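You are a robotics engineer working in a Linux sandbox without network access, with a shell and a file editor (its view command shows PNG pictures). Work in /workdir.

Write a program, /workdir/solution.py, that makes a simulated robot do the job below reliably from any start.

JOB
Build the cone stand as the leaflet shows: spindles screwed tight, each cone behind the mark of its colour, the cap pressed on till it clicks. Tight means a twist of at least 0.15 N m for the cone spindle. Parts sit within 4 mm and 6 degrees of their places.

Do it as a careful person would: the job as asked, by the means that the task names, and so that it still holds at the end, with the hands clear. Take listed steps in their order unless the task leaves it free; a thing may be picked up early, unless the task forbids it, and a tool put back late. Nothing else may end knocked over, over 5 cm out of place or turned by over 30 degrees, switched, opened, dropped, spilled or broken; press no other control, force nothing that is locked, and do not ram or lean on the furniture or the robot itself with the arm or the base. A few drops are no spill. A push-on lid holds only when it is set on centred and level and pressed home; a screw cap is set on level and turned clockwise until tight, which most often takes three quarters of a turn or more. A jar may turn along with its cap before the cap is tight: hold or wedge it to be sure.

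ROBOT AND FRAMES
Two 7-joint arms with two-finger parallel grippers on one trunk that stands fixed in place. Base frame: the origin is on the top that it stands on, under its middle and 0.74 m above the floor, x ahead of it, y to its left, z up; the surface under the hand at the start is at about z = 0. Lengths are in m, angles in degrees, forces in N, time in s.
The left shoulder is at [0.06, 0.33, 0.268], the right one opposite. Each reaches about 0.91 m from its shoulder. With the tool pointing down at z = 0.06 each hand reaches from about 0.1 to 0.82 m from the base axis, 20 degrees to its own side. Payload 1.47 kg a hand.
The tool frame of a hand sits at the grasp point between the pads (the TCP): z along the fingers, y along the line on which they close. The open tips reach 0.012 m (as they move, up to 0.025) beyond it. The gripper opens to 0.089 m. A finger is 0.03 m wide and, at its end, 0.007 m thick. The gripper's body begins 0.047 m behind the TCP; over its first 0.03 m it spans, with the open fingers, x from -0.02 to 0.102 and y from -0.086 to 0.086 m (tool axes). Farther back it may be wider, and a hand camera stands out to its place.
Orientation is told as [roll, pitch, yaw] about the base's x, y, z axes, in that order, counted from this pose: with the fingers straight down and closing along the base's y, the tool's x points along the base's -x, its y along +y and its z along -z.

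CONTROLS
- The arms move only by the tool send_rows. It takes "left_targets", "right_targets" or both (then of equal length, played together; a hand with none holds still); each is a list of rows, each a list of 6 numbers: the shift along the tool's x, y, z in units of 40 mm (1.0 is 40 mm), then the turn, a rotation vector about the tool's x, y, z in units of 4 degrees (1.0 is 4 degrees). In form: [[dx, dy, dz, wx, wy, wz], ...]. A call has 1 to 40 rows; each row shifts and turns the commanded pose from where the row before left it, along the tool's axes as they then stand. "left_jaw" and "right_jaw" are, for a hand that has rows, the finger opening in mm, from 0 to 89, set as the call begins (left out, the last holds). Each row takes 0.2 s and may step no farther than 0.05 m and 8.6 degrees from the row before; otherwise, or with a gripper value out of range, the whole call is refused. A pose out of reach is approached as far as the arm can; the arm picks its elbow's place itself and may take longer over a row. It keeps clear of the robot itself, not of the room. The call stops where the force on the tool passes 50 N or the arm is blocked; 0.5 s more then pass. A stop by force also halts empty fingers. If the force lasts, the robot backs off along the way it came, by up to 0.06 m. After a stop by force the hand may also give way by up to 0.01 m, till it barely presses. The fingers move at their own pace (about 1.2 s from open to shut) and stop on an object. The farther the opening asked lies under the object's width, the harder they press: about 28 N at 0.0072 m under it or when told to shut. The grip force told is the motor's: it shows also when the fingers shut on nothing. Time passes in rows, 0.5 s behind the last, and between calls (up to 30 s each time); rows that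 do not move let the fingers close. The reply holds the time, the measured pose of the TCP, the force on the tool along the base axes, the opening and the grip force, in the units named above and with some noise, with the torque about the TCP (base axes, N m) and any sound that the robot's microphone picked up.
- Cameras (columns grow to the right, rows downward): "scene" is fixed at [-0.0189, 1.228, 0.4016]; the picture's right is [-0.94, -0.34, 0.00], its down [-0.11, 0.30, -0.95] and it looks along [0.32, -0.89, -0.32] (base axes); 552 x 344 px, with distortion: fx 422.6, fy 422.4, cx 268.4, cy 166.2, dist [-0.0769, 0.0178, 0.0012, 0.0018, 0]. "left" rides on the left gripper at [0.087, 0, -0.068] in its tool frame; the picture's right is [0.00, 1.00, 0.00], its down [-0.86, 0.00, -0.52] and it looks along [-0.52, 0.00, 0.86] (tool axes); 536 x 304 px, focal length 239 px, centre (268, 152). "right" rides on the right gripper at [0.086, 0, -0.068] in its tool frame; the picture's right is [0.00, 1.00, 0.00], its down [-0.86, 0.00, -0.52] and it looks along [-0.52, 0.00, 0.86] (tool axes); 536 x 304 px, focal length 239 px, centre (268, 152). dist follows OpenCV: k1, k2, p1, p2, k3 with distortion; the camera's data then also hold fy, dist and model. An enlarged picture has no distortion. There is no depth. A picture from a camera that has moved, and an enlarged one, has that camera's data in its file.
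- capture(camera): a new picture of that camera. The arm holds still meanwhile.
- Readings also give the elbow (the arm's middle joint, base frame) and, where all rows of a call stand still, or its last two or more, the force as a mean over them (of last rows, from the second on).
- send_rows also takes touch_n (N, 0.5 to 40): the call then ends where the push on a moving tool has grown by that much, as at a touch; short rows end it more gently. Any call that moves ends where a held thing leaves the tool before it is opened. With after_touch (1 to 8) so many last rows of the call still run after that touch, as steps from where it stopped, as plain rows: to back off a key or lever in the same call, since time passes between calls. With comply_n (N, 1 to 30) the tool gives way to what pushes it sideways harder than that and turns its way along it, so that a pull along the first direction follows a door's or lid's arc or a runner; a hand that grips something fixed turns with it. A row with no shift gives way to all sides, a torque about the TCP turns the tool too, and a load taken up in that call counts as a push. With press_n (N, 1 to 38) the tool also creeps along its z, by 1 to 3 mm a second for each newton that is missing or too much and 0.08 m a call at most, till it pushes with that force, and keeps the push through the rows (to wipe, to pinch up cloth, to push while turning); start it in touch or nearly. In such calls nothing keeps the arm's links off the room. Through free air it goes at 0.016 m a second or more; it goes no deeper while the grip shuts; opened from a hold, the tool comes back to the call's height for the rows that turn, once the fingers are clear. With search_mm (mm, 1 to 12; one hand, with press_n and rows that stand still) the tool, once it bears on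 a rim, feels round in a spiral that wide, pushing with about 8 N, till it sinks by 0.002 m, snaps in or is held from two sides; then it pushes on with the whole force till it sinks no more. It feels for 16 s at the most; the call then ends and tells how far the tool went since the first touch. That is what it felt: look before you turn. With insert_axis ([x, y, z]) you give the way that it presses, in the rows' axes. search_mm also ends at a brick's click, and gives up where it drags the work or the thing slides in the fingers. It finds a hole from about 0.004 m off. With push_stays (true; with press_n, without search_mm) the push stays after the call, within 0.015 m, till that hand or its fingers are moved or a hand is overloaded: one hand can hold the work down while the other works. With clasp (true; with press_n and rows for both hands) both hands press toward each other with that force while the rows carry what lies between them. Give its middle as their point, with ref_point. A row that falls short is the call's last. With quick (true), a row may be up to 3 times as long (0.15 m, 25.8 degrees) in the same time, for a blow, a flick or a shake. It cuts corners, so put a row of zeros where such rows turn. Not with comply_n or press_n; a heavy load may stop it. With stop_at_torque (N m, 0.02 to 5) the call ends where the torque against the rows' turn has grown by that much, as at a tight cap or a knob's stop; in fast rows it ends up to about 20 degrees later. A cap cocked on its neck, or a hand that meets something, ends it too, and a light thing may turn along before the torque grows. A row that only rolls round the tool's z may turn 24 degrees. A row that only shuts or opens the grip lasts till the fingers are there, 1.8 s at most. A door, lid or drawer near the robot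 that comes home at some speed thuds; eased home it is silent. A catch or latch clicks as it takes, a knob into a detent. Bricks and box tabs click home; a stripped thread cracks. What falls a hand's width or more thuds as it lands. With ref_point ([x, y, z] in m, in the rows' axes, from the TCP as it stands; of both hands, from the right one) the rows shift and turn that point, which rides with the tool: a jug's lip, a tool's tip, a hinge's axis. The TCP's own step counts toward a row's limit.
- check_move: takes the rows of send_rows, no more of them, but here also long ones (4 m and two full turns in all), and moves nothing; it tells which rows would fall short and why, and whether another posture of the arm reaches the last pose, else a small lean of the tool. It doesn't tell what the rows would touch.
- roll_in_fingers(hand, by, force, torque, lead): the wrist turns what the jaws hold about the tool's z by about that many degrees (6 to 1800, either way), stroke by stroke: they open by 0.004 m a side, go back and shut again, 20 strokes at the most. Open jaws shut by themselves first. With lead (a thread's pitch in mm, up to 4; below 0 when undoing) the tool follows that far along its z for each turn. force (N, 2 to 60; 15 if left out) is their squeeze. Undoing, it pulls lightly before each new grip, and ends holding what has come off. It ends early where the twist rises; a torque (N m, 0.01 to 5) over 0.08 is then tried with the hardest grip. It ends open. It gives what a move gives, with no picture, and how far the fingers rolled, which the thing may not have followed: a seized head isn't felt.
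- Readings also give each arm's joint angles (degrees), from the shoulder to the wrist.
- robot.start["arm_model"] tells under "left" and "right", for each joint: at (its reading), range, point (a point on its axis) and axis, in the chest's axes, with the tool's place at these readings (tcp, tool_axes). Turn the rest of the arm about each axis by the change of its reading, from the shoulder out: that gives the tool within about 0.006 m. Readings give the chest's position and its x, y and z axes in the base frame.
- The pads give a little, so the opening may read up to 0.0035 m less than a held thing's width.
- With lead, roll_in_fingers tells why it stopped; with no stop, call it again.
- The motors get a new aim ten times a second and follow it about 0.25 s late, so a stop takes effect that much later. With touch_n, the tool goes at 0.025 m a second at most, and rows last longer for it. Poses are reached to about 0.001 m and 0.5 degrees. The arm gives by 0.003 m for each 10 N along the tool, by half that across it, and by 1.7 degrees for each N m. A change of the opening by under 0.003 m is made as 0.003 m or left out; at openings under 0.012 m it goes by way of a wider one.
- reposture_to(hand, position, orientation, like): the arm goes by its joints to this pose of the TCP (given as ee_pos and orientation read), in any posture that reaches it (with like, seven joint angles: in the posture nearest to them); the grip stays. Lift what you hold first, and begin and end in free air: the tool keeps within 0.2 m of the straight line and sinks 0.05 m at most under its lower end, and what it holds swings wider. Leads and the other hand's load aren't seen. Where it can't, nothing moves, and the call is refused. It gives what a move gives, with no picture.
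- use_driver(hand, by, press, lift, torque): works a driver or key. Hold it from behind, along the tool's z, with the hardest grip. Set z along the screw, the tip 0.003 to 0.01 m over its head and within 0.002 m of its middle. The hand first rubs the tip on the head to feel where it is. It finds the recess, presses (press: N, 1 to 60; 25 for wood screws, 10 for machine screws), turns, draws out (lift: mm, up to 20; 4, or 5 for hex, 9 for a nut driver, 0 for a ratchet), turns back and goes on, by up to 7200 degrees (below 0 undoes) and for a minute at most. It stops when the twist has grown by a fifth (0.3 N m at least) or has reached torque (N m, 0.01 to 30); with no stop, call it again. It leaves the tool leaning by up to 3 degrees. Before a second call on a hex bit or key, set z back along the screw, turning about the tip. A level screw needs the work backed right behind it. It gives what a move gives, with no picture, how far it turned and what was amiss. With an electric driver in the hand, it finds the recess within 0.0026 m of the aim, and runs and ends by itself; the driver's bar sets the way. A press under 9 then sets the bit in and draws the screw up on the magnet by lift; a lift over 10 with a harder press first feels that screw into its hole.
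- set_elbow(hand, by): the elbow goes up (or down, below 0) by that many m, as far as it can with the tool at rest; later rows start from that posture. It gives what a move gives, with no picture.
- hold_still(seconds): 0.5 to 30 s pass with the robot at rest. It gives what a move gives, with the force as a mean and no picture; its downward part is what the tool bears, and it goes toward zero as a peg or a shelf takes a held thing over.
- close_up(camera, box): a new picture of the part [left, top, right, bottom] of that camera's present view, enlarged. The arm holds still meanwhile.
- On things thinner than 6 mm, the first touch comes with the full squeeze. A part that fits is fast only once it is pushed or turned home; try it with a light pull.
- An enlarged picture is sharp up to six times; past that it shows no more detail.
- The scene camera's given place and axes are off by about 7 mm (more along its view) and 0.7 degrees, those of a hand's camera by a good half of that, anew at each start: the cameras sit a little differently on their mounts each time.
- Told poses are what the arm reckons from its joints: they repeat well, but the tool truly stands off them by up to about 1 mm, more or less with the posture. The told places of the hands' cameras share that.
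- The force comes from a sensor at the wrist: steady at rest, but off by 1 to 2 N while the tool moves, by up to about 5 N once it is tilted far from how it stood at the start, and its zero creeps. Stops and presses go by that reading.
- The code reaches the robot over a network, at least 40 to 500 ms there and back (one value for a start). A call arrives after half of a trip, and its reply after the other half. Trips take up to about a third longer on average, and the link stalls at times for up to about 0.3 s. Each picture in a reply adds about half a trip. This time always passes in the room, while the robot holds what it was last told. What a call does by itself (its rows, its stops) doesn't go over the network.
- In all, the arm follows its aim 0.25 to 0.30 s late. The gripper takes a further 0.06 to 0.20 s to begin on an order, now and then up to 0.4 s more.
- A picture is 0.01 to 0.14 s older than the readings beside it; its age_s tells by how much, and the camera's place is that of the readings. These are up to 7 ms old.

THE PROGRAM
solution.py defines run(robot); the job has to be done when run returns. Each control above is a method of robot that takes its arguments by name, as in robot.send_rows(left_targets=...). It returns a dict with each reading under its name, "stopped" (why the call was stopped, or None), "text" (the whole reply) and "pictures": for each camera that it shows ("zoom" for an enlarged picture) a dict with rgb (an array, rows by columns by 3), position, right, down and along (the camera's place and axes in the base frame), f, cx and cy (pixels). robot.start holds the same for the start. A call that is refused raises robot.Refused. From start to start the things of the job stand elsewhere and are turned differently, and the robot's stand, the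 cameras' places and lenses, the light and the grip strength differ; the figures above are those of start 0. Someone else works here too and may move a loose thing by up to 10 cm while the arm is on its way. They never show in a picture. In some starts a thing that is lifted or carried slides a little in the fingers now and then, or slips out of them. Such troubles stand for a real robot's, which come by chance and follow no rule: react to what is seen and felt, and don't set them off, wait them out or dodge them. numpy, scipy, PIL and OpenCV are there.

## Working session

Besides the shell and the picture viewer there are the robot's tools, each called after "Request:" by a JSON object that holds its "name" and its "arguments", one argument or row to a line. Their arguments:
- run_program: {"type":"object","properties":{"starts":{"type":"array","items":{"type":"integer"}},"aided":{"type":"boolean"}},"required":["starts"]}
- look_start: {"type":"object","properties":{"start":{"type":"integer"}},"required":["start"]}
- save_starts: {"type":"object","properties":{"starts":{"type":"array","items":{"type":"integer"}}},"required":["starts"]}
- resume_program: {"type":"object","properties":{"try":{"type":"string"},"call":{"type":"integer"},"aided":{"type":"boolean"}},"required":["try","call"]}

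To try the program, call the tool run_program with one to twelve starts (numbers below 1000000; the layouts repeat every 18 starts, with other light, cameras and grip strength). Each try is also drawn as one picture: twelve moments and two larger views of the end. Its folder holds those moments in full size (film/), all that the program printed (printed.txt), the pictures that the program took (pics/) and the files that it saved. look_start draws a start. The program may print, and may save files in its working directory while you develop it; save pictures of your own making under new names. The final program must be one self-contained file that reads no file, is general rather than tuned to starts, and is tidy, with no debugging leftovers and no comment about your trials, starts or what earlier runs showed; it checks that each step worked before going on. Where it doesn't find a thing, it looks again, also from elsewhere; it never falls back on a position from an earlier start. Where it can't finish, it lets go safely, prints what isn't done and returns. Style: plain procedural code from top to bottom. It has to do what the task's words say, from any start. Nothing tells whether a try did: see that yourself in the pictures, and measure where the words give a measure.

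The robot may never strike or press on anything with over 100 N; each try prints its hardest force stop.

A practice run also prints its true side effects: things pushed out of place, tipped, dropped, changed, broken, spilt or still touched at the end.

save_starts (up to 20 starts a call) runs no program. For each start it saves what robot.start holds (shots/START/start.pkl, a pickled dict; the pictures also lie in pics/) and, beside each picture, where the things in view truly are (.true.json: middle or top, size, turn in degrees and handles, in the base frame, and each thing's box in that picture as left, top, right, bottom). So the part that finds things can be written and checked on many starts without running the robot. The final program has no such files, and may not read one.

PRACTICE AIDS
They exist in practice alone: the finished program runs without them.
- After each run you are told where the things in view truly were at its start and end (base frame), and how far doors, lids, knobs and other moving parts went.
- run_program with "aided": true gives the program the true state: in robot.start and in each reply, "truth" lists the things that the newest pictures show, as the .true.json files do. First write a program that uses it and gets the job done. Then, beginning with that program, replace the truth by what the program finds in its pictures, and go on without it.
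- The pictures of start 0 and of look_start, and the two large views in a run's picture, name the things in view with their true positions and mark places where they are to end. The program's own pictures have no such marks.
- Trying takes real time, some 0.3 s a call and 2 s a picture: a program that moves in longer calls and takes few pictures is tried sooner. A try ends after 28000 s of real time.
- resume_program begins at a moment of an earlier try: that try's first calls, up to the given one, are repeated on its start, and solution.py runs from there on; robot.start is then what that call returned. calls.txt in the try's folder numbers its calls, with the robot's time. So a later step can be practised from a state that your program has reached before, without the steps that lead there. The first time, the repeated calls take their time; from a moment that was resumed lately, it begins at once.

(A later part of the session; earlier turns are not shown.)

```bash
cd /workdir; for s in 1022 1023; do echo "=== $s"; n=$(grep -n "PLAN pick cap" runs/029_start$s/log.txt | tail -1 | cut -d: -f1); tail -n +$n runs/029_start$s/log.txt | head -62 | sed -e 's/ q\[[^]]*\]//' | cut -c1-200; done; echo; grep -h -o "heard[^|]*" runs/029_start*/log.txt | sed 's/[0-9.]\+//g' | sort | uniq -c | sort -rn | head
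```

```text
=== 1022
PLAN pick cap left tilt -37 cost 1.3 at [ 79.9 227.8   0. ] lean 0 [ 80. -13.   2. 155.  -1.  75.  -2.]
#478 t870 repost l {like: [10, -46, 1, 131, 0, 107, 42]} p[237.9 292.8 356.8] F[-0.6, -0.3, -0.7] M[0.01, -0.05, -0.02] g39.5  
#479 t871 repost l {like: [48, -37, 0, 132, -1, 110, 21]} p[182.  201.1 325.3] F[-0.4, -0.4, -0.4] M[0.09, -0.01, -0.07] g39.5  
#480 t873 repost l {like: [83, -29, 0, 133, -1, 113, -2]} p[ 86.8 163.7 298.2] F[-1.0, -0.6, -0.3] M[0.15, -0.07, -0.12] g39.5  
#481 t874 send_r l {targets: 5} p[ 87.4 163.4  99.2] F[-0.7, -0.5, 0.2] M[0.08, -0.06, -0.1] g39.5  
   match o76 v100 cap sup 0.97 n 90 share 1.00 d [-0.3  1.1  0. ] [0. 0. 0.] at [ 79.6 228.9   0. ]
#485 t878 send_r l {targets: 9, touch_n: 5} p[ 84.1 189.2  66.7] F[-0.8, -1.0, 0.1] M[0.15, -0.06, -0.12] g39.5  
   match o77 v101 cap sup 0.99 n 90 share 1.00 d [-0.1 -0.9  0. ] [0. 0. 0.] at [ 79.4 227.9   0. ]
#487 t882 send_r l {targets: 15, touch_n: 5} p[ 81.4 215.4  31.3] F[-0.8, -0.5, 0.2] M[0.07, -0.08, -0.12] g39.5  
   match o78 v102 cap sup 1.00 n 90 share 1.00 d [0.2 0.8 0. ] [0. 0. 0.] at [ 79.6 228.7   0. ]
#489 t884 send_r l {targets: 1, jaw: 0.0} p[ 81.4 215.5  31.3] F[-0.8, -0.6, 0.0] M[0.11, -0.08, -0.12] g24.3  
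#490 t886 send_r l {targets: 9, touch_n: 15} p[ 82.1 216.5  72. ] F[-0.7, -0.7, -0.2] M[0.12, -0.05, -0.11] g24.3  
#492 t888 repost l {like: [47, -12, -1, 147, 3, 81, 7]} p[193.4 173.5 135.2] F[-0.8, -0.7, -0.4] M[0.11, -0.06, -0.13] g24.3  
#493 t889 repost l {like: [16, -17, 0, 138, 12, 92, 21]} p[266.4 217.1 210.8] F[-0.8, 0.1, -1.2] M[-0.06, 0.01, -0.02] g24.3  
#494 t891 repost l {like: [-15, -25, 1, 132, 20, 103, 34]} p[295.7 302.5 294.8] F[-0.7, 0.5, -1.3] M[-0.22, 0.0, 0.07] g24.3  
#495 t892 repost l {like: [-55, -35, -1, 125, 21, 120, 39]} p[225.1 412.6 381. ] F[-1.0, 0.9, -1.6] M[-0.32, -0.13, 0.1] g24.3  
#496 t893 send_r l {targets: 1} p[225.4 412.6 380.7] F[-1.0, 0.8, -1.7] M[-0.32, -0.13, 0.1] g24.3  
   match o79 v103 cap sup 0.74 n 53 share 0.59 d [-0.1  0.  -0. ] [ 0.   0.1 -0. ] at [225.  399.3 349.5]
   match o80 v103 cap sup 0.70 n 54 share 0.60 d [-0.6  0.   0.9] [ 0.2  1.9 -0.1] at [225.  398.9 349. ]
   match o81 v103 cap sup 0.73 n 52 share 0.58 d [ 0.   0.1 -0.2] [ 0.2  0.3 -0.1] at [225.  399.6 349.5]
#498 t895 send_r l {targets: 2} p[305.7 411.  380.1] F[-1.1, 0.8, -1.5] M[-0.31, -0.12, 0.12] g24.3  
   match o82 v104 upper pole sup 0.61 n 64 share 0.20 d [-0.1 -0.2 -0.2] [-0.1  0.  -0.6] at [224.8 399.8 139.8]
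#500 t896 send_r l {targets: 2} p[225.9 412.2 380. ] F[-0.9, 0.8, -1.3] M[-0.29, -0.1, 0.08] g24.3  
#501 t899 send_r l {targets: 8, touch_n: 5} p[226.  412.3 340.1] F[-0.8, 1.0, -1.4] M[-0.32, -0.11, 0.09] g24.3  
#502 t900 send_r l {targets: 3} p[225.9 412.4 341.9] F[-0.9, 1.0, -1.5] M[-0.33, -0.12, 0.09] g24.3  
#503 t903 send_r l {targets: 13, touch_n: 3} p[225.7 413.3 333.6] F[-1.1, 0.7, -1.4] M[-0.29, -0.12, 0.1] g24.3 STOP stopped in row 11 (left hand): the force on the tool changed by as much as was aske
   rim [-0.1  0.7] sunk 1.3 [-1.1  0.7 -1.4]
#504 t904 send_r l {targets: 3} p[226.5 412.1 336. ] F[-1.1, 0.9, -1.6] M[-0.33, -0.14, 0.11] g24.3  
#505 t906 send_r l {targets: 9, touch_n: 3} p[225.9 411.8 333.5] F[-0.7, 0.8, -1.4] M[-0.31, -0.08, 0.08] g24.3 STOP stopped in row 7 (left hand): the force on the tool changed by as much as was asked
   rim [-0.2 -0.6] sunk 1.5 [-0.7  0.8 -1.4]
#506 t907 send_r l {targets: 1} p[226.3 411.1 332.6] F[-0.8, 1.0, -1.4] M[-0.32, -0.07, 0.09] g24.3  
#507 t908 send_r l {targets: 1} p[226.3 411.  331.5] F[-0.9, 1.0, -1.3] M[-0.31, -0.12, 0.11] g24.3  
#508 t909 send_r l {targets: 1} p[226.2 411.  330.4] F[-1.0, 0.8, -1.4] M[-0.31, -0.12, 0.11] g24.3  
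#509 t910 send_r l {targets: 1} p[226.2 411.1 329.4] F[-1.0, 0.9, -1.4] M[-0.3, -0.13, 0.1] g24.3  
#510 t911 send_r l {targets: 1} p[226.3 411.1 328.7] F[-1.0, 0.8, -0.7] M[-0.33, -0.12, 0.11] g24.3  
#511 t912 send_r l {targets: 1} p[226.4 411.3 328.6] F[-1.0, 0.7, 1.4] M[-0.33, -0.13, 0.11] g24.3  
#512 t913 send_r l {targets: 1} p[226.4 411.5 328.5] F[-1.0, 0.6, 3.9] M[-0.38, -0.14, 0.11] g24.3  
#513 t914 send_r l {targets: 1} p[225.9 411.8 328.4] F[-0.9, 0.6, 6.4] M[-0.39, -0.13, 0.12] g24.3  
#514 t914 send_r l {targets: 1} p[227.  411.9 327.4] F[-0.8, 0.7, 6.5] M[-0.45, -0.12, 0.09] g24.3  heard: snap
#515 t915 send_r l {targets: 1} p[226.5 412.2 327.4] F[-0.8, 0.7, 6.8] M[-0.48, -0.15, 0.1] g24.3  
#516 t916 send_r l {targets: 1} p[226.6 412.4 327.4] F[-1.1, 0.6, 12.4] M[-0.53, -0.1, 0.1] g24.3  
#517 t917 send_r l {targets: 1} p[226.4 411.9 327.7] F[-0.7, 0.7, -3.5] M[-0.27, -0.09, 0.09] g24.3  
   seated cap [225.9 398.7 296.4] lean 0.4
#518 t918 send_r l {targets: 1, jaw: 41.0} p[226.7 412.1 327.8] F[-0.8, 0.8, -1.4] M[-0.31, -0.11, 0.09] g41.2  
#519 t920 send_r l {targets: 6} p[228.2 463.2 395.7] F[-1.1, 0.7, -1.5] M[-0.3, -0.13, 0.1] g41.2  
   match o83 v105 cap sup 0.93 n 90 share 1.00 d [-0.2 -0.3  0.8] [-0.  -0.1  0. ] at [225.2 399.4 296.6]
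CHECKPOINT 520 done cap real 1696
#521 t922 repost l {like: [-23, -61, 0, 136, 0, 90, 0]} p[262.1 415.4 400.3] F[-0.4, -0.1, -0.6] M[0.01, -0.07, 0.01] g41.2  
#522 t923 send_r l {targets: 1} p[262.1 415.5 400.5] F[-0.5, -0.2, -0.7] M[0.03, -0.09, 0.01] g41.2  
#524 t925 repost l {like: [7, -53, 0, 134, 0, 85, 0]} p[317.3 298.  400.5] F[-0.5, 0.1, -0.8] M[-0.02, -0.09, 0.01] g41.2  
#525 t926 send_r l {targets: 1} p[317.2 298.2 400.5] F[-0.5, 0.0, -0.7] M[-0.02, -0.09, 0.01] g41.2  
#527 t928 repost l {like: [-23, -53, 0, 134, 0, 85, 0]} p[298.4 431.4 400. ] F[-0.5, -0.6, -0.6] M[0.09, -0.08, 0.02] g41.2  
#528 t929 repost l {like: [-53, -53, 0, 134, 0, 85, 0]} p[215.8 536.8 399.8] F[-0.3, -0.7, -0.4] M[0.13, -0.04, 0.02] g41.2  
#529 t930 send_r l {targets: 1} p[215.8 536.9 400.3] F[-0.3, -0.6, -0.3] M[0.11, -0.04, 0.02] g41.2  
NOTE inspect 106 red cone sup 0.9 share 0.26 [225.1 315.7  20. ]
NOTE inspect 107 red cone sup 0.97 share 0.42 [226.2 314.9  20. ]
NOTE inspect 108 red cone sup 0.0 share 0.09 [224.7 314.9  20. ]
NOTE inspect 106 yellow cone sup 0.73 share 0.43 [223.8 487.2  20. ]
NOTE inspect 107 yellow cone sup 0.85 share 0.23 [224.3 487.6  20. ]
NOTE inspect 108 yellow cone sup 0.81 share 0.47 [225.4 487.6  20. ]
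NOTE inspect 106 dish sup 0.68 share 0.38 [226.2 314.5  18. ]
NOTE inspect 107 dish sup 0.74 share 0.44 [226.6 314.1  18. ]
=== 1023
PLAN pick cap left tilt -10 cost 1.2 at [194.3 191.2   0. ] lean 0 [ 45. -36.  -1. 167.   0.  59.   6.]
#519 t826 repost l {like: [5, -48, -1, 136, 0, 97, 30]} p[272.6 312.4 340.8] F[0.2, 0.5, 0.1] M[-0.06, 0.01, 0.01] g39.5  
#520 t827 repost l {like: [44, -45, 0, 143, 1, 93, 6]} p[208.1 179.9 288. ] F[0.1, 0.5, -0.1] M[-0.08, 0.01, 0.01] g39.5  
#521 t829 send_r l {targets: 5} p[208.4 180.7 112.8] F[-0.1, 0.7, 0.0] M[-0.11, -0.02, 0.01] g39.5  
   match o77 v87 cap sup 1.00 n 90 share 1.00 d [-0.9  1.6  0. ] [0. 0. 0.] at [193.5 192.9   0. ]
#525 t832 send_r l {targets: 9, touch_n: 5} p[202.6 186.7  73.8] F[0.0, 0.8, 0.0] M[-0.11, -0.02, 0.02] g39.5  
   match o78 v88 cap sup 1.00 n 90 share 1.00 d [-0.2 -0.1  0. ] [0. 0. 0.] at [193.3 192.8   0. ]
#527 t836 send_r l {targets: 16, touch_n: 5} p[196.9 191.5  29.6] F[0.2, 0.8, -0.1] M[-0.11, 0.02, 0.02] g39.5  
   match o79 v89 cap sup 1.00 n 90 share 1.00 d [0.2 0.1 0. ] [0. 0. 0.] at [193.5 192.8   0. ]
#529 t837 send_r l {targets: 1, jaw: 0.0} p[196.9 191.5  29.6] F[0.1, 0.7, 0.0] M[-0.1, 0.01, 0.02] g24.9  
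#530 t840 send_r l {targets: 8, touch_n: 15} p[198.  192.1  69.2] F[-0.2, 0.5, -0.4] M[-0.07, -0.03, 0.01] g24.9  
#532 t842 repost l {like: [12, -25, 1, 150, 4, 64, 16]} p[335.2 254.3 164.6] F[-0.3, 1.0, -0.1] M[-0.15, -0.06, 0.03] g24.9  
#533 t843 repost l {like: [-12, -31, 0, 137, 6, 82, 34]} p[346.6 367.7 272.3] F[-0.5, 0.9, 0.2] M[-0.13, -0.1, 0.02] g24.9  
#534 t845 repost l {like: [-45, -45, 0, 128, 7, 104, 45]} p[225.1 454.2 378.6] F[-0.7, 1.3, -0.1] M[-0.19, -0.12, 0.01] g24.9  
#535 t845 send_r l {targets: 1} p[225.3 454.  378.4] F[-0.8, 1.2, -0.2] M[-0.17, -0.13, 0.03] g24.9  
   match o80 v90 cap sup 0.98 n 46 share 0.51 d [-0.  -0.1 -0. ] [ 0.  0. -0.] at [225.  450.4 348.9]
#537 t846 send_r l {targets: 1} p[265.8 453.3 378.3] F[-0.7, 1.4, -0.3] M[-0.22, -0.13, 0.02] g24.9  
   match o81 v91 upper pole sup 0.87 n 67 share 0.24 d [-0.  -0.1  0. ] [-0.  -0.1  0. ] at [225.2 450.4 140. ]
#539 t848 send_r l {targets: 1} p[225.1 454.6 378.5] F[-0.8, 1.2, -0.4] M[-0.19, -0.14, 0.03] g24.9  
#540 t850 send_r l {targets: 8, touch_n: 5} p[225.4 454.9 338.3] F[-0.7, 1.0, -0.1] M[-0.14, -0.12, 0.03] g24.9  
#541 t851 send_r l {targets: 3} p[225.5 454.8 340.4] F[-0.9, 1.1, -0.3] M[-0.17, -0.14, 0.02] g24.9  
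#542 t854 send_r l {targets: 13, touch_n: 3} p[225.5 455.1 327.5] F[-0.8, 1.0, -0.4] M[-0.16, -0.13, 0.02] g24.9  
   rim [-0.5  0.1] sunk 6.0 [-0.8  1.  -0.4]
#543 t855 send_r l {targets: 1} p[225.6 455.2 327.2] F[-0.7, 0.9, 1.5] M[-0.14, -0.12, 0.02] g24.9  
#544 t856 send_r l {targets: 1} p[225.6 455.3 327.2] F[-0.6, 0.9, 2.5] M[-0.15, -0.12, 0.02] g24.9  
#545 t857 send_r l {targets: 1} p[225.8 455.5 327.1] F[-0.8, 0.8, 4.2] M[-0.16, -0.13, 0.02] g24.9  
#546 t857 send_r l {targets: 1} p[225.9 455.6 326.8] F[-0.8, 1.0, 6.6] M[-0.19, -0.13, 0.02] g24.9  
#547 t858 send_r l {targets: 1} p[226.2 456.1 326.8] F[-0.8, 0.9, 8.0] M[-0.2, -0.12, 0.02] g24.9  
#548 t859 send_r l {targets: 1} p[225.9 456.3 326.7] F[-0.7, 1.0, 9.8] M[-0.21, -0.12, 0.02] g24.9  
#549 t860 send_r l {targets: 1} p[225.7 456.3 325.8] F[-0.7, 0.8, 10.4] M[-0.25, -0.1, 0.01] g24.9  heard: snap
#550 t860 send_r l {targets: 1} p[225.8 455.6 325.7] F[-0.9, 0.9, 11.9] M[-0.24, -0.08, 0.02] g24.9  
#551 t861 send_r l {targets: 1} p[225.6 455.6 325.8] F[-0.8, 1.0, 0.9] M[-0.16, -0.12, 0.02] g24.9  
   seated cap [225.4 452.1 296.2] lean 0.1
#552 t862 send_r l {targets: 1, jaw: 41.0} p[225.6 455.5 325.7] F[-0.8, 1.1, -0.1] M[-0.16, -0.13, 0.02] g41.2  
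#553 t864 send_r l {targets: 6} p[225.9 471.1 409.6] F[-0.8, 1.0, -0.2] M[-0.15, -0.14, 0.02] g41.2  
   match o82 v92 cap sup 1.00 n 90 share 1.00 d [-0.  -0.2  1.7] [-0.   0.1 -0. ] at [225.5 451.4 297.6]
CHECKPOINT 554 done cap real 1638
#555 t866 repost l {like: [-36, -58, 0, 135, 0, 88, 0]} p[249.1 466.8 399.9] F[-0.1, 0.5, -1.5] M[-0.04, -0.07, -0.03] g41.2  
#556 t867 send_r l {targets: 1} p[249.1 466.8 399.9] F[0.1, 0.6, -1.6] M[-0.05, -0.06, -0.03] g41.2  
#558 t869 repost l {like: [-6, -48, 0, 132, 0, 82, 0]} p[341.9 359.1 399.5] F[-0.3, 0.7, -1.6] M[-0.1, -0.13, -0.03] g41.2  
#559 t870 send_r l {targets: 1} p[341.9 359.  399.6] F[-0.4, 0.6, -1.5] M[-0.08, -0.13, -0.03] g41.2  
#561 t872 repost l {like: [-36, -49, 0, 132, 0, 82, 0]} p[290.4 495.8 400.2] F[-0.1, 0.4, -1.6] M[-0.01, -0.08, -0.02] g41.2  
#562 t874 repost l {like: [-66, -48, 0, 132, 0, 82, 0]} p[175.6 588.4 399.8] F[0.2, 0.3, -1.2] M[0.0, 0.0, 0.0] g41.2  
#563 t875 send_r l {targets: 1} p[176.  588.5 399.8] F[0.2, 0.3, -1.2] M[0.0, -0.01, 0.0] g41.2  
NOTE inspect 93 red cone sup 0.7 share 0.19 [226.4 365.1  20. ]
NOTE inspect 94 red cone sup 0.93 share 0.38 [226.1 364.3  20. ]
NOTE inspect 95 red cone sup 0.0 share 0.0 [225.3 364.5  20. ]
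NOTE inspect 93 yellow cone sup 1.0 share 0.5 [225.4 535.4  20. ]
NOTE inspect 94 yellow cone sup 0.96 share 0.33 [225.  535.1  20. ]
NOTE inspect 95 yellow cone sup 0.97 share 0.46 [225.9 536.1  20. ]
NOTE inspect 93 dish sup 0.86 share 0.33 [226.1 363.8  18. ]
NOTE inspect 94 dish sup 0.78 share 0.42 [225.9 363.5  18. ]
NOTE inspect 95 dish sup 0.0 share 0.08 [225.3 364.5  18. ]
NOTE inspect 93 dish sup 0.8 share 0.47 [224.9 534.   18. ]
NOTE inspect 94 dish sup 0.88 share 0.38 [225.3 532.9  18. ]
NOTE inspect 95 dish sup 0.75 share 0.44 [224.9 535.6  18. ]
NOTE inspect 93 bar sup 0.88 share 0.31 [225.7 449.6 280. ]
NOTE inspect 94 bar sup 0.53 share 0.45 [226.  449.4 280. ]
NOTE inspect 95 bar sup 0.85 share 0.15 [225.8 450.6 280. ]
NOTE inspect 93 lower pole sup 0.0 share 0.0 [225.  449.8  18. ]
NOTE inspect 94 lower pole sup 0.0 share 0.06 [225.  449.8  18. ]
NOTE inspect 95 lower pole sup 0.0 share 0.05 [225.  449.8  18. ]

     24 heard
     11 heard: snap
      2 heard: thud 
      1 heard: snap 
```

```bash
cd /workdir && for s in 1020 1021 1022 1023 1024 1025 1016 1034 1052 1070 1088 1036; do echo "== $s: $(grep 'NOTE inspect' runs/029_start$s/log.txt | grep -v 'share 0\.[012]\|share 0\.0' | awk '{k=$4; if($5!="sup")k=$4" "$5; for(i=1;i<=NF;i++) if($i=="sup") printf "%s:%s ", k, $(i+1)}' | cut -c1-330)"; done; grep -n "NOTE inspect.* cap" runs/029_start102[23]/log.txt | cut -c1-150; sed -n 1,213p src/55_look.py
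```

```text
== 1020: red cone:0.71 bar:0.85 bar:0.86 red cone:0.9 yellow cone:1.0 yellow cone:0.89 yellow cone:0.94 dish:0.82 dish:0.78 dish:0.8 dish:0.78 dish:0.64 bar:0.82 bar:0.44 cap:0.5 
== 1021: bar:0.87 bar:0.92 red cone:1.0 yellow cone:1.0 yellow cone:0.93 yellow cone:1.0 dish:0.73 dish:0.81 dish:0.8 dish:0.89 dish:0.54 bar:0.81 bar:0.45 cap:0.55 
== 1022: bar:0.01 bar:0.8 bar:0.88 red cone:0.97 yellow cone:0.73 yellow cone:0.81 dish:0.68 dish:0.74 dish:0.62 dish:0.83 dish:0.54 bar:0.67 cap:0.0 
== 1023: bar:0.84 bar:0.84 red cone:0.93 yellow cone:1.0 yellow cone:0.96 yellow cone:0.97 dish:0.86 dish:0.78 dish:0.8 dish:0.88 dish:0.75 bar:0.88 bar:0.53 cap:0.0 
== 1024: upper pole:0.86 bar:0.9 bar:0.89 red cone:0.82 yellow cone:0.97 yellow cone:0.86 yellow cone:1.0 dish:1.0 dish:1.0 dish:0.75 dish:1.0 dish:0.88 bar:0.78 bar:0.66 cap:0.35 
== 1025: red cone:0.88 bar:0.79 bar:0.92 bar:0.9 bar:0.77 red cone:0.86 red cone:0.92 yellow cone:1.0 yellow cone:0.93 yellow cone:0.91 dish:0.92 dish:0.78 dish:0.93 dish:0.88 dish:0.79 bar:0.63 bar:0.55 cap:0.7 
== 1016: bar:0.85 bar:0.95 red cone:0.96 yellow cone:0.92 yellow cone:0.92 dish:0.63 dish:0.81 dish:0.68 dish:0.75 bar:0.8 bar:0.78 cap:0.6 
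== 1034: bar:0.88 bar:0.87 red cone:0.82 yellow cone:1.0 yellow cone:0.92 dish:0.71 dish:0.83 dish:0.55 dish:0.81 bar:0.71 cap:0.6 
== 1052: bar:0.88 bar:0.94 red cone:0.84 yellow cone:0.96 yellow cone:0.82 yellow cone:1.0 dish:1.0 dish:1.0 dish:0.79 dish:1.0 bar:0.77 bar:0.89 cap:0.55 
== 1070: bar:0.89 bar:0.92 yellow cone:0.96 yellow cone:1.0 dish:0.97 dish:1.0 dish:0.97 dish:1.0 bar:0.68 bar:0.81 bar:0.79 cap:0.6 
== 1088: bar:0.88 bar:0.92 red cone:0.96 yellow cone:1.0 yellow cone:1.0 dish:0.81 dish:0.9 dish:0.69 dish:0.86 bar:0.6 bar:0.8 cap:0.7 
== 1036: bar:0.87 bar:0.89 red cone:0.97 red cone:1.0 red cone:0.83 yellow cone:1.0 dish:0.96 dish:1.0 dish:0.97 dish:1.0 bar:0.68 upper pole:0.74 cap:0.5 
runs/029_start1022/log.txt:577:NOTE inspect 106 cap sup 0.0 share 0.35 [224.5 399.5 295.8]
runs/029_start1022/log.txt:578:NOTE inspect 107 cap sup 0.0 share 0.0 [225.5 399.3 295.8]
runs/029_start1022/log.txt:579:NOTE inspect 108 cap sup 0.0 share 0.0 [225.5 399.3 295.8]
runs/029_start1023/log.txt:623:NOTE inspect 93 cap sup 0.0 share 0.35 [225.5 450.1 296. ]
runs/029_start1023/log.txt:624:NOTE inspect 94 cap sup 0.0 share 0.0 [225.7 451.4 296. ]
runs/029_start1023/log.txt:625:NOTE inspect 95 cap sup 0.0 share 0.0 [225.7 451.4 296. ]
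# ---------------------------------------------------------------- looking round

HIGH = 0.40


def home(hand, azimuth, radius):
    """A high pose, in this direction from the shoulder, from which the camera looks down on the table."""
    return (shift(*state.arms[hand].shoulder[:2], HIGH) @ turn(z=azimuth) @ shift(x=radius)
            @ turn(z=180) @ DOWN @ turn(y=15))


def bearing(hand, point):
    return heading(point - state.arms[hand].shoulder)


def look_from(hand, pose):
    travel(hand, pose)
    return take(hand)


def overlooks(hand, point):
    """Free poses from which the point is seen from above, each from another side."""
    radius = norm((point - state.arms[hand].shoulder)[:2])
    poses = (home(hand, bearing(hand, point) + swing, np.clip(radius + beyond, 0.22, 0.45))
             for swing, beyond in ((0, 0.03), (-30, 0.08), (30, 0.08), (0, -0.1), (-60, 0), (60, 0), (0, 0.2)))
    return (pose for pose in poses if is_free(hand, pose))


def find(kind, point, views):
    """Finds a thing of this kind in the views, to which more from round the point are added while it is in doubt."""
    found = detect(kind, views)
    for pose in overlooks(state.main, point):
        if found and (len(views) > 1 or found[0].evidence > 0.7):
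            break
        if not any(is_like(view.tool, pose, 0.01, 3) for view in views):
            views.append(look_from(state.main, pose))
            found = detect(kind, views)
    if not found:
        raise Failed("no %s is to be seen" % kind)
    return found[0]


def rise(hand):
    """Goes straight up, above everything on the table or as far as the arm has room."""
    back_out(hand)
    way, angles = [], joints(hand)
    for pose in line_of(tcp(hand), raised(tcp(hand), max(0, HIGH - tcp(hand)[2, 3])), 0.04)[1:]:
        angles = posture(hand, pose, angles)
        if angles is None or awkwardness(angles) > awkwardness(joints(hand)) + 1.5:
            break
        if clearance(arm_balls(hand, angles), solids(standing_things())) < 0.015:
            break
        way.append(pose)
    if way and apart(way[-1], tcp(hand)) > 0.01:
        move(hand, way[-1])


def put(thing, pose):
    """Gives the thing a new pose, and takes along what is built on it."""
    for rider in state.things:
        if rider.carrier is thing:
            put(rider, pose @ inv(thing.pose) @ rider.pose)
    thing.pose = pose


def notice_changes(view):
    """Follows the loose things that the view shows to have been moved. Tells whether there were any."""
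    changed = False
    for thing in standing_things():
        if thing.kind in GRIPS and not thing.carrier:
            sighting = match_resting(new_thing(thing.kind, thing.pose), view, 0.006)
            if sighting.share > 0.5 and sighting.support < 0.35:
                thing.lost = True
                found = [t for t in detect(thing.kind, [view]) if 0.01 < norm(middle(t) - middle(thing)) < 0.13]
                thing.lost = False
                if found and found[0].evidence > 0.6:
                    thing.pose, changed = found[0].pose, True
    return changed


def viewpoint(hand, point, distance, swing, off_axis=18):
    """The upright tool pose that has the point before its camera, turned by `swing` from facing the arm."""
    yaw = heading(point - state.arms[hand].shoulder) + 180 + swing
    ray = distance * np.array([-np.sin(np.radians(off_axis)), 0, np.cos(np.radians(off_axis))])
    return shift(*point) @ turn(z=yaw) @ DOWN @ shift(*-(state.mounts[hand][:3, 3] + ray))


def is_free(hand, pose):
    angles = posture(hand, pose)
    return (angles is not None and awkwardness(angles) < 3
            and path_clearance(hand, angles, line_of(pose, raised(pose, 0.15), 0.03)) > 0.025)


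def calibrate(record, viewpoints):
    """Looks at the base from further sides, and finds its pose together with the camera's true mount."""
    hand, base = state.main, state.base
    for distance, swing, off_axis in viewpoints:
        pose = viewpoint(hand, middle(base), distance, swing, off_axis)
        if not is_free(hand, pose):
            continue
        travel(hand, pose)
        frame = shift(*middle(base))
        sighting = match(new_thing("base", base.pose), take(hand, features(base), 0.02), frame,
                         [0.01, 0.01, 0.01, 0.5, 0.5, 3], [0.014, 0.014, 0, 0, 0, 0])
        if sighting.support > 0.45:
            close = np.abs(sighting.misses) < 1.5
            sighting.points, sighting.planes = sighting.points[close], sighting.planes[close]
            record.sightings.append(sighting)
            state.mounts[hand] = record.mount
            solve(base, record.pose, record.sightings, frame, resting_spread(base), 0.02,
                  [0.002, 0.002, 0.005, 0.3, 0.3, 0.3], 0.0003)


def park(hand):
    """Draws the hand in, turns it away from the work as far as the room allows, and stands the arm up."""
    away = 1 if hand == "left" else -1
    for azimuth in (70, 35, 0, -35):
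        way = [home(hand, a, 0.2) for a in np.linspace(bearing(hand, tcp(hand)[:3, 3]), away * azimuth, 6)]
        if all(is_free(hand, pose) for pose in way):
            travel(hand, way[-1])
            return move(hand, raised(home(hand, away * azimuth, 0.22), 0.25))


def turn_further(hand):
    """Turns a parked arm on, if there is room, so that the housing at its shoulder points away from the work."""
    way = np.linspace(joints(hand), np.r_[-130, joints(hand)[1:]], 30)
    poses = forward(hand, way)[1]
    if path_clearance(hand, way, poses) > 0.025:
        reposture(hand, poses[-1], way[-1])


def find_base():
    """Looks down with both hands, first from the directions in which they stand."""
    views, first = [], {hand: bearing(hand, tcp(hand)[:3, 3]) for hand in HANDS}
    for hand in HANDS:
        rise(hand)
    for part, radius in ((1, 0.27), (0.5, 0.24), (0, 0.24), (1, 0.33)):
        views += [look_from(hand, home(hand, part * first[hand], radius)) for hand in HANDS]
        found = detect("base", views)
        if found and found[0].evidence > 0.6:
            return found[0]
    raise Failed("no base is to be seen")


def kit_area():
    """The stretch of table that the kit and its leaflet take up."""
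    points = [apply(thing.pose, corners(thing)) for thing in standing_things() if thing.kind in ("base", "leaflet")]
    return ConvexHull(np.vstack(points + [middle(thing) for thing in standing_things() if thing.kind in GRIPS])[:, :2])


def beyond_kit(points):
    return (np.asarray(points)[..., :2] @ state.area.equations[:, :2].T + state.area.equations[:, 2]).max(-1)


def find_parts(behind, views):
    """Adds the kit's parts to the known things. One that is not found counts as lost till it is needed."""
    for side in (-0.26, 0.28):
        poses = overlooks(state.main, apply(state.base.pose, [side, 0.03, 0]))
        views += [look_from(state.main, pose) for pose in itertools.islice(poses, 1)]
    for kind in ("red cone", "yellow cone", "rack", "dish", "dish", "bar",
                 "lower pole", "upper pole", "spindle", "spindle", "cap"):
        try:
            thing = find(kind, behind, views)
        except Failed:
            thing = new_thing(kind, shift(*behind))
            thing.lost = True
        state.things.append(thing)
    state.area = kit_area()


def survey():
    """Finds the kit, chooses the hand that builds, and measures how its camera sits."""
    state.things, state.bulges = [], []
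    base = state.base = find_base()
    state.things.append(base)
    hand = state.main = min(HANDS, key=lambda h: norm(middle(base) - state.arms[h].shoulder))
    idle = other(hand)
    travel(idle, home(idle, bearing(idle, tcp(idle)[:3, 3]), 0.2))

    views, behind = [], apply(base.pose, [0, 0.14, 0])
    leaflet = find("leaflet", behind, views)
    backdrop = shift(*leaflet.pose[:2, 3]) @ turn(z=heading(base.pose[:, 0]))
    state.things += [leaflet, new_thing("backdrop", backdrop)]
    park(idle)
    if norm(middle(base) - state.arms[idle].shoulder) < 0.65:
        turn_further(idle)
    state.bulges = [SimpleNamespace(pose=shift(*arm_balls(idle, joints(idle))[0, :2]), pieces=BULGE)]

    record = SimpleNamespace(mount=state.mounts[hand], pose=base.pose, sightings=[])
    calibrate(record, [(0.36, 0, 15), (0.34, 80, 25), (0.34, -80, 25)])
    find_parts(behind, views)
    calibrate(record, [(0.2, -50, 15), (0.2, 0, 25), (0.2, 50, 15)])
    if len(record.sightings) < 3:
        raise Failed("the base could not be measured")
    for thing in standing_things():
        if thing.kind not in ("base", "backdrop"):
            match_resting(thing, max(views, key=lambda view: outline(thing, view).share))
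    state.red_side = red_side(base, views)


def red_side(base, views):
    """On which side of the base's middle its red mark lies: -1 or 1."""
    votes = 0
    for view, side in itertools.product(views, (-1, 1)):
        pixel = project(view, apply(base.pose, np.array([side * MARK_X, MARK_Y, SLAB_TOP]) / 1000))
        if inside(view, pixel):
            x, y = pixel.round().astype(int)
            votes += side * (int(colour_mask(view, "red")[y, x]) - int(colour_mask(view, "yellow")[y, x]))
    if not votes:
        raise Failed("the colours of the marks could not be told")
    return np.sign(votes)
```

```bash
cd /workdir && grep -n "PLAN\|PRINT\|DETOUR\|NOTE found\|CHECKPOINT\|seated\|heard\|STOP" runs/029_start1025/log.txt | grep -v "NOTE twist" | sed -e 's/ q\[[^]]*\]//' | cut -c1-190 | head -120
```

```text
45:CHECKPOINT 51 surveyed real 284
46:PLAN pick dish left tilt -20 cost 0.7 at [379.2 666.    0. ] lean 0 [-46.  29.   1.  96.  -2.  76.  -3.]
59:#67 t142 send_r l {targets: 2} p[386.8 671.9 149.9] F[0.4, -0.2, 0.3] M[0.03, 0.05, -0.01] g0.0 STOP stopped in row 2 (left hand): the held thing left the tool; the commanded pose is now 
60:PRINT Trouble: the dish slipped out of the fingers.
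87:NOTE found dish [383.5 670.7   0. ] lean 0
88:PLAN pick dish left tilt -20 cost 0.7 at [383.5 670.7   0. ] lean 0 [-48.  30.   2.  94.  -0.  76.   2.]
111:#125 t242 send_r l {targets: 15, touch_n: 4} p[229.8 320.   59. ] F[0.6, 0.2, 0.0] M[0.09, 0.0, -0.02] g23.2 STOP stopped in row 6 (left hand): the force on the tool changed by as much a
114:#128 t247 send_r l {targets: 12, touch_n: 4} p[230.5 320.9  53.4] F[0.6, -0.1, 1.1] M[0.05, 0.03, -0.03] g23.2 STOP stopped in row 11 (left hand): the force on the tool changed by as muc
117:#131 t251 send_r l {targets: 8, touch_n: 4} p[229.7 321.6  53.4] F[0.6, -0.1, 0.5] M[-0.02, -0.01, 0.0] g23.2 STOP stopped in row 5 (left hand): the force on the tool changed by as much 
120:#134 t255 send_r l {targets: 8, touch_n: 4} p[229.7 321.5  53.4] F[0.2, -0.3, 0.3] M[0.03, 0.01, -0.02] g23.2 STOP stopped in row 5 (left hand): the force on the tool changed by as much 
123:#137 t259 send_r l {targets: 8, touch_n: 4} p[229.8 321.5  53.3] F[0.1, -0.3, 0.3] M[0.05, -0.03, -0.02] g23.2 STOP stopped in row 4 (left hand): the force on the tool changed by as much
126:#140 t263 send_r l {targets: 8, touch_n: 4} p[229.6 320.6  53.2] F[0.4, -0.1, 0.3] M[0.04, 0.0, 0.0] g23.2 STOP stopped in row 5 (left hand): the force on the tool changed by as much as 
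129:#143 t267 send_r l {targets: 8, touch_n: 4} p[229.4 320.7  53.4] F[0.7, 0.1, 0.4] M[0.02, 0.01, -0.03] g23.2 STOP stopped in row 6 (left hand): the force on the tool changed by as much a
132:#146 t271 send_r l {targets: 8, touch_n: 4} p[229.3 320.7  53.4] F[0.7, -0.2, 0.6] M[0.0, 0.01, -0.01] g23.2 STOP stopped in row 5 (left hand): the force on the tool changed by as much a
135:PRINT Trouble: the dish jams above its place.
144:#157 t288 send_r l {targets: 2} p[168.1 258.1 121.6] F[0.5, 0.8, 0.4] M[-0.11, 0.03, 0.03] g0.0 STOP stopped in row 2 (left hand): the held thing left the tool; the commanded pose is now
145:PRINT Trouble: the dish slipped out of the fingers.
172:NOTE found dish [157.3 232.9  13.6] lean 15
173:PLAN pick dish left tilt -20 cost 2.8 at [157.3 232.9  13.6] lean 15 [ 81. -26.   3. 162. -15.  74. -39.]
183:#202 t361 send_r l {targets: 8, touch_n: 15} p[152.  217.4  73.3] F[-0.1, 1.3, 0.1] M[-0.15, -0.02, -0.06] g0.0 STOP stopped in row 7 (left hand): the held thing left the tool; the comma
184:PRINT Trouble: the dish slipped out of the fingers.
212:NOTE found dish [155.2 233.1  13.9] lean 15
213:PLAN pick dish left tilt -20 cost 4.1 at [155.2 233.1  13.9] lean 15 [ 81. -21.  -0. 159. -14.  74. -26.]
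224:DETOUR to [282.5 665.2   0. ] lean 0 cost 4.5 [-60.  17.   3. 121.   0.  62.   3.]
233:#257 t456 send_r l {targets: 12, touch_n: 2} p[286.6 672.7  33.9] F[0.3, -0.3, 0.8] M[0.08, 0.02, -0.03] g24.0 STOP stopped in row 12 (left hand): the force on the tool changed by as muc
234:   seated dish [282.5 665.3   0. ] lean 0.0
238:PLAN pick dish left tilt 0 cost 0.1 at [101.7 728.2   0. ] lean 0 [-80.  -3.  -4. 141.  -0.  42.   7.]
248:DETOUR to [102.5 725.2   0. ] lean 0 cost 0.1 [-74.   3.  -9. 143.   1.  34.  -4.]
252:#276 t494 send_r l {targets: 12, touch_n: 2} p[102.4 726.1  30.2] F[0.0, 0.1, 0.7] M[0.01, -0.04, 0.0] g23.2 STOP stopped in row 12 (left hand): the force on the tool changed by as much 
253:   seated dish [102.2 726.1   0. ] lean 0.0
257:PLAN pick dish left tilt 0 cost 0.1 at [282.  664.9   0. ] lean 0 [-66.  -3.   9. 141.   1.  42.   3.]
263:#288 t517 send_r l {targets: 16, touch_n: 5} p[282.  665.2  33. ] F[0.2, 0.4, 1.3] M[0.0, -0.02, -0.01] g40.4 STOP stopped in row 16 (left hand): the force on the tool changed by as much
264:PRINT Trouble: the fingers met something on the way to the dish.
266:PLAN pick dish left tilt 0 cost 0.1 at [102.2 725.6   0. ] lean 0 [-92.  -3.   8. 141.   1.  42.  -4.]
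276:DETOUR to [102.5 725.2   0. ] lean 0 cost 0.1 [-74.   3.  -9. 143.   1.  34.  -4.]
280:#305 t555 send_r l {targets: 12, touch_n: 2} p[102.2 725.7  30.5] F[0.1, 0.2, 0.8] M[-0.03, -0.02, -0.01] g23.2 STOP stopped in row 11 (left hand): the force on the tool changed by as mu
281:   seated dish [102.  725.4   0. ] lean 0.0
285:PLAN pick dish left tilt 0 cost 1.3 at [282.2 664.8   0. ] lean 0 [-67.  -3.  10. 141.   1.  42. -57.]
288:PRINT Trouble: something has been moved.
289:PLAN pick dish left tilt 0 cost 0.1 at [224.9 714.6   0. ] lean 0 [-80.   0.  13. 137.  -0.  43.  27.]
299:DETOUR to [222.5 625.2   0. ] lean 0 cost 0.8 [-68.  -8.   7. 155.   2.  32. -22.]
304:#330 t610 send_r l {targets: 12, touch_n: 2} p[222.6 625.3  30.2] F[0.2, 0.3, 0.3] M[0.03, 0.01, -0.02] g23.2 STOP stopped in row 11 (left hand): the force on the tool changed by as much
305:   seated dish [222.5 625.4   0. ] lean 0.0
309:PLAN pick dish left tilt 0 cost 0.3 at [222.5 625.5   0. ] lean 0 [-52. -15.  -9. 153.  -4.  42.   2.]
318:DETOUR to [222.5 625.2   0. ] lean 0 cost 0.9 [-68.  -8.   7. 155.   2.  32. -22.]
322:#347 t647 send_r l {targets: 12, touch_n: 2} p[222.2 625.6  29.9] F[0.0, 0.3, 0.6] M[0.0, -0.03, 0.01] g24.8 STOP stopped in row 12 (left hand): the force on the tool changed by as much 
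323:   seated dish [222.2 625.7   0. ] lean 0.0
327:PLAN pick dish left tilt 0 cost 0.1 at [102.  725.4   0. ] lean 0 [-92.  -4.   8. 141.   1.  42.  -4.]
337:DETOUR to [102.5 725.2   0. ] lean 0 cost 0.1 [-74.   3.  -9. 143.   1.  34.  -4.]
341:#366 t685 send_r l {targets: 12, touch_n: 2} p[102.8 725.4  30.6] F[0.3, 0.5, 1.1] M[-0.05, 0.0, -0.01] g23.2 STOP stopped in row 12 (left hand): the force on the tool changed by as much
342:   seated dish [102.6 725.3   0. ] lean 0.0
346:PLAN pick dish left tilt 10 cost 0.7 at [222.6 625.9   0. ] lean 0 [-61. -26.  -0. 165.   0.  31.  -2.]
369:#395 t738 send_r l {targets: 14, touch_n: 4} p[229.3 315.7  49.2] F[-0.6, 0.0, 0.8] M[-0.05, -0.01, 0.01] g23.2 STOP stopped in row 14 (left hand): the force on the tool changed by as mu
370:   seated dish [225.8 315.   18.2] lean 0.1
374:CHECKPOINT 398 done dish real 1369
375:PLAN pick dish left tilt -10 cost 0.4 at [102.6 725.2   0. ] lean 0 [-83.   6.  -0. 128.  -1.  56.  -3.]
398:#424 t784 send_r l {targets: 15, touch_n: 4} p[227.9 488.4  49.8] F[-0.1, -0.1, 1.0] M[0.05, -0.09, 0.0] g23.2 STOP stopped in row 15 (left hand): the force on the tool changed by as muc
399:   seated dish [225.4 485.7  18.4] lean 0.2
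403:CHECKPOINT 427 done dish real 1437
404:PLAN pick spindle left tilt -10 cost 0.4 at [225.5 202.2   0. ] lean 0 [ 37. -39.   1. 158.   0.  70.  -2.]
426:#452 t831 send_r l {targets: 12, touch_n: 3} p[224.  484.4 130. ] F[0.9, 0.5, 0.0] M[0.14, -0.05, -0.01] g17.6 STOP stopped in row 11 (left hand): the force on the tool changed by as muc
428:#453 t833 send_r l {targets: 5, touch_n: 3} p[224.2 484.  130.1] F[-0.1, 0.9, 1.0] M[0.07, -0.04, -0.01] g17.6 STOP stopped in row 5 (left hand): the force on the tool changed by as much
429:   seated spindle [224.7 485.3  40.9] lean 0.3
433:CHECKPOINT 456 before tighten real 1513
434:PLAN reach tilt 0 cost 0.1 [-44. -52.   1. 161.   1.  71.   6.]
478:#498 t950 send_r l {targets: 17, stop_at_torque: 0.1} p[224.2 484.5 120. ] F[-0.4, -1.0, 1.2] M[-0.06, -0.03, -0.07] g18.0 STOP stopped in row 17 (left hand): the torque grew by the amou
497:PRINT The spindle is tight at 0.23 N m.
498:CHECKPOINT 515 done spindle real 1760
499:PLAN pick spindle left tilt -65 cost 3.0 at [339.2 213.8  13.3] lean 94 [ -2. -33.  64. 158.   2.  46. 105.]
522:#541 t1016 send_r l {targets: 13, touch_n: 3} p[231.7 295.6  93.9] F[-0.1, 1.5, 1.5] M[-0.26, -0.1, 0.09] g20.4 STOP stopped in row 13 (left hand): the force on the tool changed by as mu
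524:#542 t1017 send_r l {targets: 5, touch_n: 3} p[231.7 295.6  93.9] F[0.0, 1.5, 1.5] M[-0.24, -0.09, 0.09] g20.4 STOP stopped in row 4 (left hand): the force on the tool changed by as much
525:   seated spindle [224.5 314.5  39.9] lean 0.2
529:CHECKPOINT 545 before tighten real 1839
530:PLAN reach tilt 0 cost 2.8 [ 58. -87. -33. 164. -34. 100.  -0.]
553:#567 t1072 send_r l {targets: 17, stop_at_torque: 0.1} p[225.1 315.2 121.9] F[0.2, 0.4, 1.0] M[0.0, 0.02, 0.0] g18.4 STOP stopped in row 3 (left hand): the torque grew by the amount aske
596:#609 t1166 send_r l {targets: 17, stop_at_torque: 0.1} p[225.1 314.6 119.2] F[-0.9, 0.4, 1.2] M[-0.03, 0.04, -0.1] g18.0 STOP stopped in row 14 (left hand): the torque grew by the amount
615:PRINT The spindle is tight at 0.23 N m.
616:CHECKPOINT 626 done spindle real 2142
617:PLAN pick yellow cone left tilt 0 cost 0.1 at [363.9 369.5   0. ] lean 0 [ -8. -33.   0. 147.   0.  66.  10.]
641:#651 t1235 send_r l {targets: 2, touch_n: 4} p[224.7 485.9 165.2] F[-0.4, 0.4, 1.7] M[0.0, -0.03, -0.01] g50.0 STOP stopped in row 2 (left hand): the force on the tool changed by as much
642:   seated yellow cone [225.  486.5  20.7] lean 0.2
646:CHECKPOINT 654 done yellow cone real 2223
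647:PLAN pick red cone left tilt -10 cost 0.4 at [403.4 508.2   0. ] lean 0 [-25.  -4.  -2. 121.  -1.  74.  -6.]
670:#676 t1285 send_r l {targets: 2, touch_n: 4} p[228.7 314.2 163.9] F[0.3, 0.0, 1.0] M[0.04, -0.05, -0.01] g50.8 STOP stopped in row 2 (left hand): the force on the tool changed by as much
671:   seated red cone [225.9 315.1  20.7] lean 0.2
675:CHECKPOINT 679 done red cone real 2307
676:PLAN pick lower pole left tilt 0 cost 0.5 at [384.9 273.6  12. ] lean 0 [  8. -29.   1. 140.   1.  68.   9.]
686:#691 t1308 send_r l {targets: 9, touch_n: 15} p[384.  273.8 204.7] F[-0.3, 0.2, 0.7] M[-0.02, -0.07, -0.01] g0.0 STOP stopped in row 9 (left hand): the held thing left the tool; the comm
687:PRINT Trouble: the lower pole slipped out of the fingers.
713:NOTE found lower pole [384.5 274.3  11.1] lean 0
714:PLAN pick lower pole left tilt 0 cost 1.9 at [384.5 274.3  11.1] lean 0 [ 11. -29.  -1. 141.  -1.  68. -81.]
737:   seated lower pole [224.8 399.1  17.5] lean 0.3
741:CHECKPOINT 749 done lower pole real 2395
742:PLAN pick upper pole left tilt 0 cost 0.1 at [385.1 184.5  12. ] lean 0 [ 25. -22.  -1. 138.  -0.  64.  24.]
765:   seated upper pole [224.4 399.9 139.8] lean 0.2
769:CHECKPOINT 775 done upper pole real 2422
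770:PLAN pick bar left tilt -20 cost 4.3 at [ 42.5 158.8   0. ] lean 0 [ 30. -55.  37. 172.  44.  80.  24.]
781:#788 t1475 send_r l {targets: 9, touch_n: 15} p[ 48.3 157.6  52.7] F[0.3, 0.4, 0.8] M[-0.05, -0.07, 0.01] g0.0 STOP stopped in row 6 (left hand): the held thing left the tool; the comman
782:PRINT Trouble: the bar slipped out of the fingers.
799:PRINT Trouble: no clear way for the left hand.
800:PRINT Trouble: no clear way for the left hand.
807:PRINT Trouble: no clear way for the left hand.
815:NOTE found bar [ 41.5 158.8  -0.8] lean 1
816:PLAN pick bar left tilt 10 cost 6.0 at [ 41.5 158.8  -0.8] lean 1 [  66.  -14.    5.  155. -165.  -44.   51.]
825:#838 t1576 send_r l {targets: 16, touch_n: 5} p[ 54.7 155.3  59.2] F[0.0, 0.5, 1.0] M[-0.08, -0.08, 0.01] g39.6 STOP stopped in row 7 (left hand): the arm was blocked (forearm on somethi
826:PRINT Trouble: the fingers met something on the way to the bar.
828:PLAN pick bar left tilt 10 cost 8.0 at [ 41.7 158.3  -0.8] lean 1 [120. -15.   0. 156. 166. -43. -58.]
836:#850 t1598 send_r l {targets: 15, touch_n: 5} p[ 35.1 161.1  57.8] F[-0.2, 0.4, 0.6] M[-0.06, -0.07, -0.01] g39.6 STOP stopped in row 7 (left hand): the arm was blocked (upper arm on som
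837:PRINT Trouble: the fingers met something on the way to the bar.
839:PLAN pick bar left tilt -20 cost 9.4 at [ 40.9 158.9  -0.8] lean 1 [  7.  81. 125. 170. -59. 106. -10.]
848:PRINT Trouble: the arm cannot come at the bar that way.
849:PLAN pick bar left tilt -20 cost 11.4 at [ 42.3 158.9  -0.8] lean 1 [ 29. -56.  38. 172.  44.  81.  22.]
850:PRINT Trouble: no clear way for the left hand.
851:PLAN shove bar cost 9.0 [-79.2 170.1  31. ] [  3.7 156.8  31. ] lean 28 [122.  -8.  13. 146.  -2.  69. -50.]
874:PRINT Trouble: no clear way for the left hand.
875:PRINT Trouble: no clear way for the left hand.
890:NOTE found bar [120.7 145.8   0. ] lean 0
891:PLAN pick bar left tilt -20 cost 1.2 at [120.7 145.8   0. ] lean 0 [ 53. -30.  -2. 164.  14.  61.  33.]
911:PRINT Trouble: the upper pole is not where it was.
948:NOTE found base [244.6 405.3   0. ] lean 0
```

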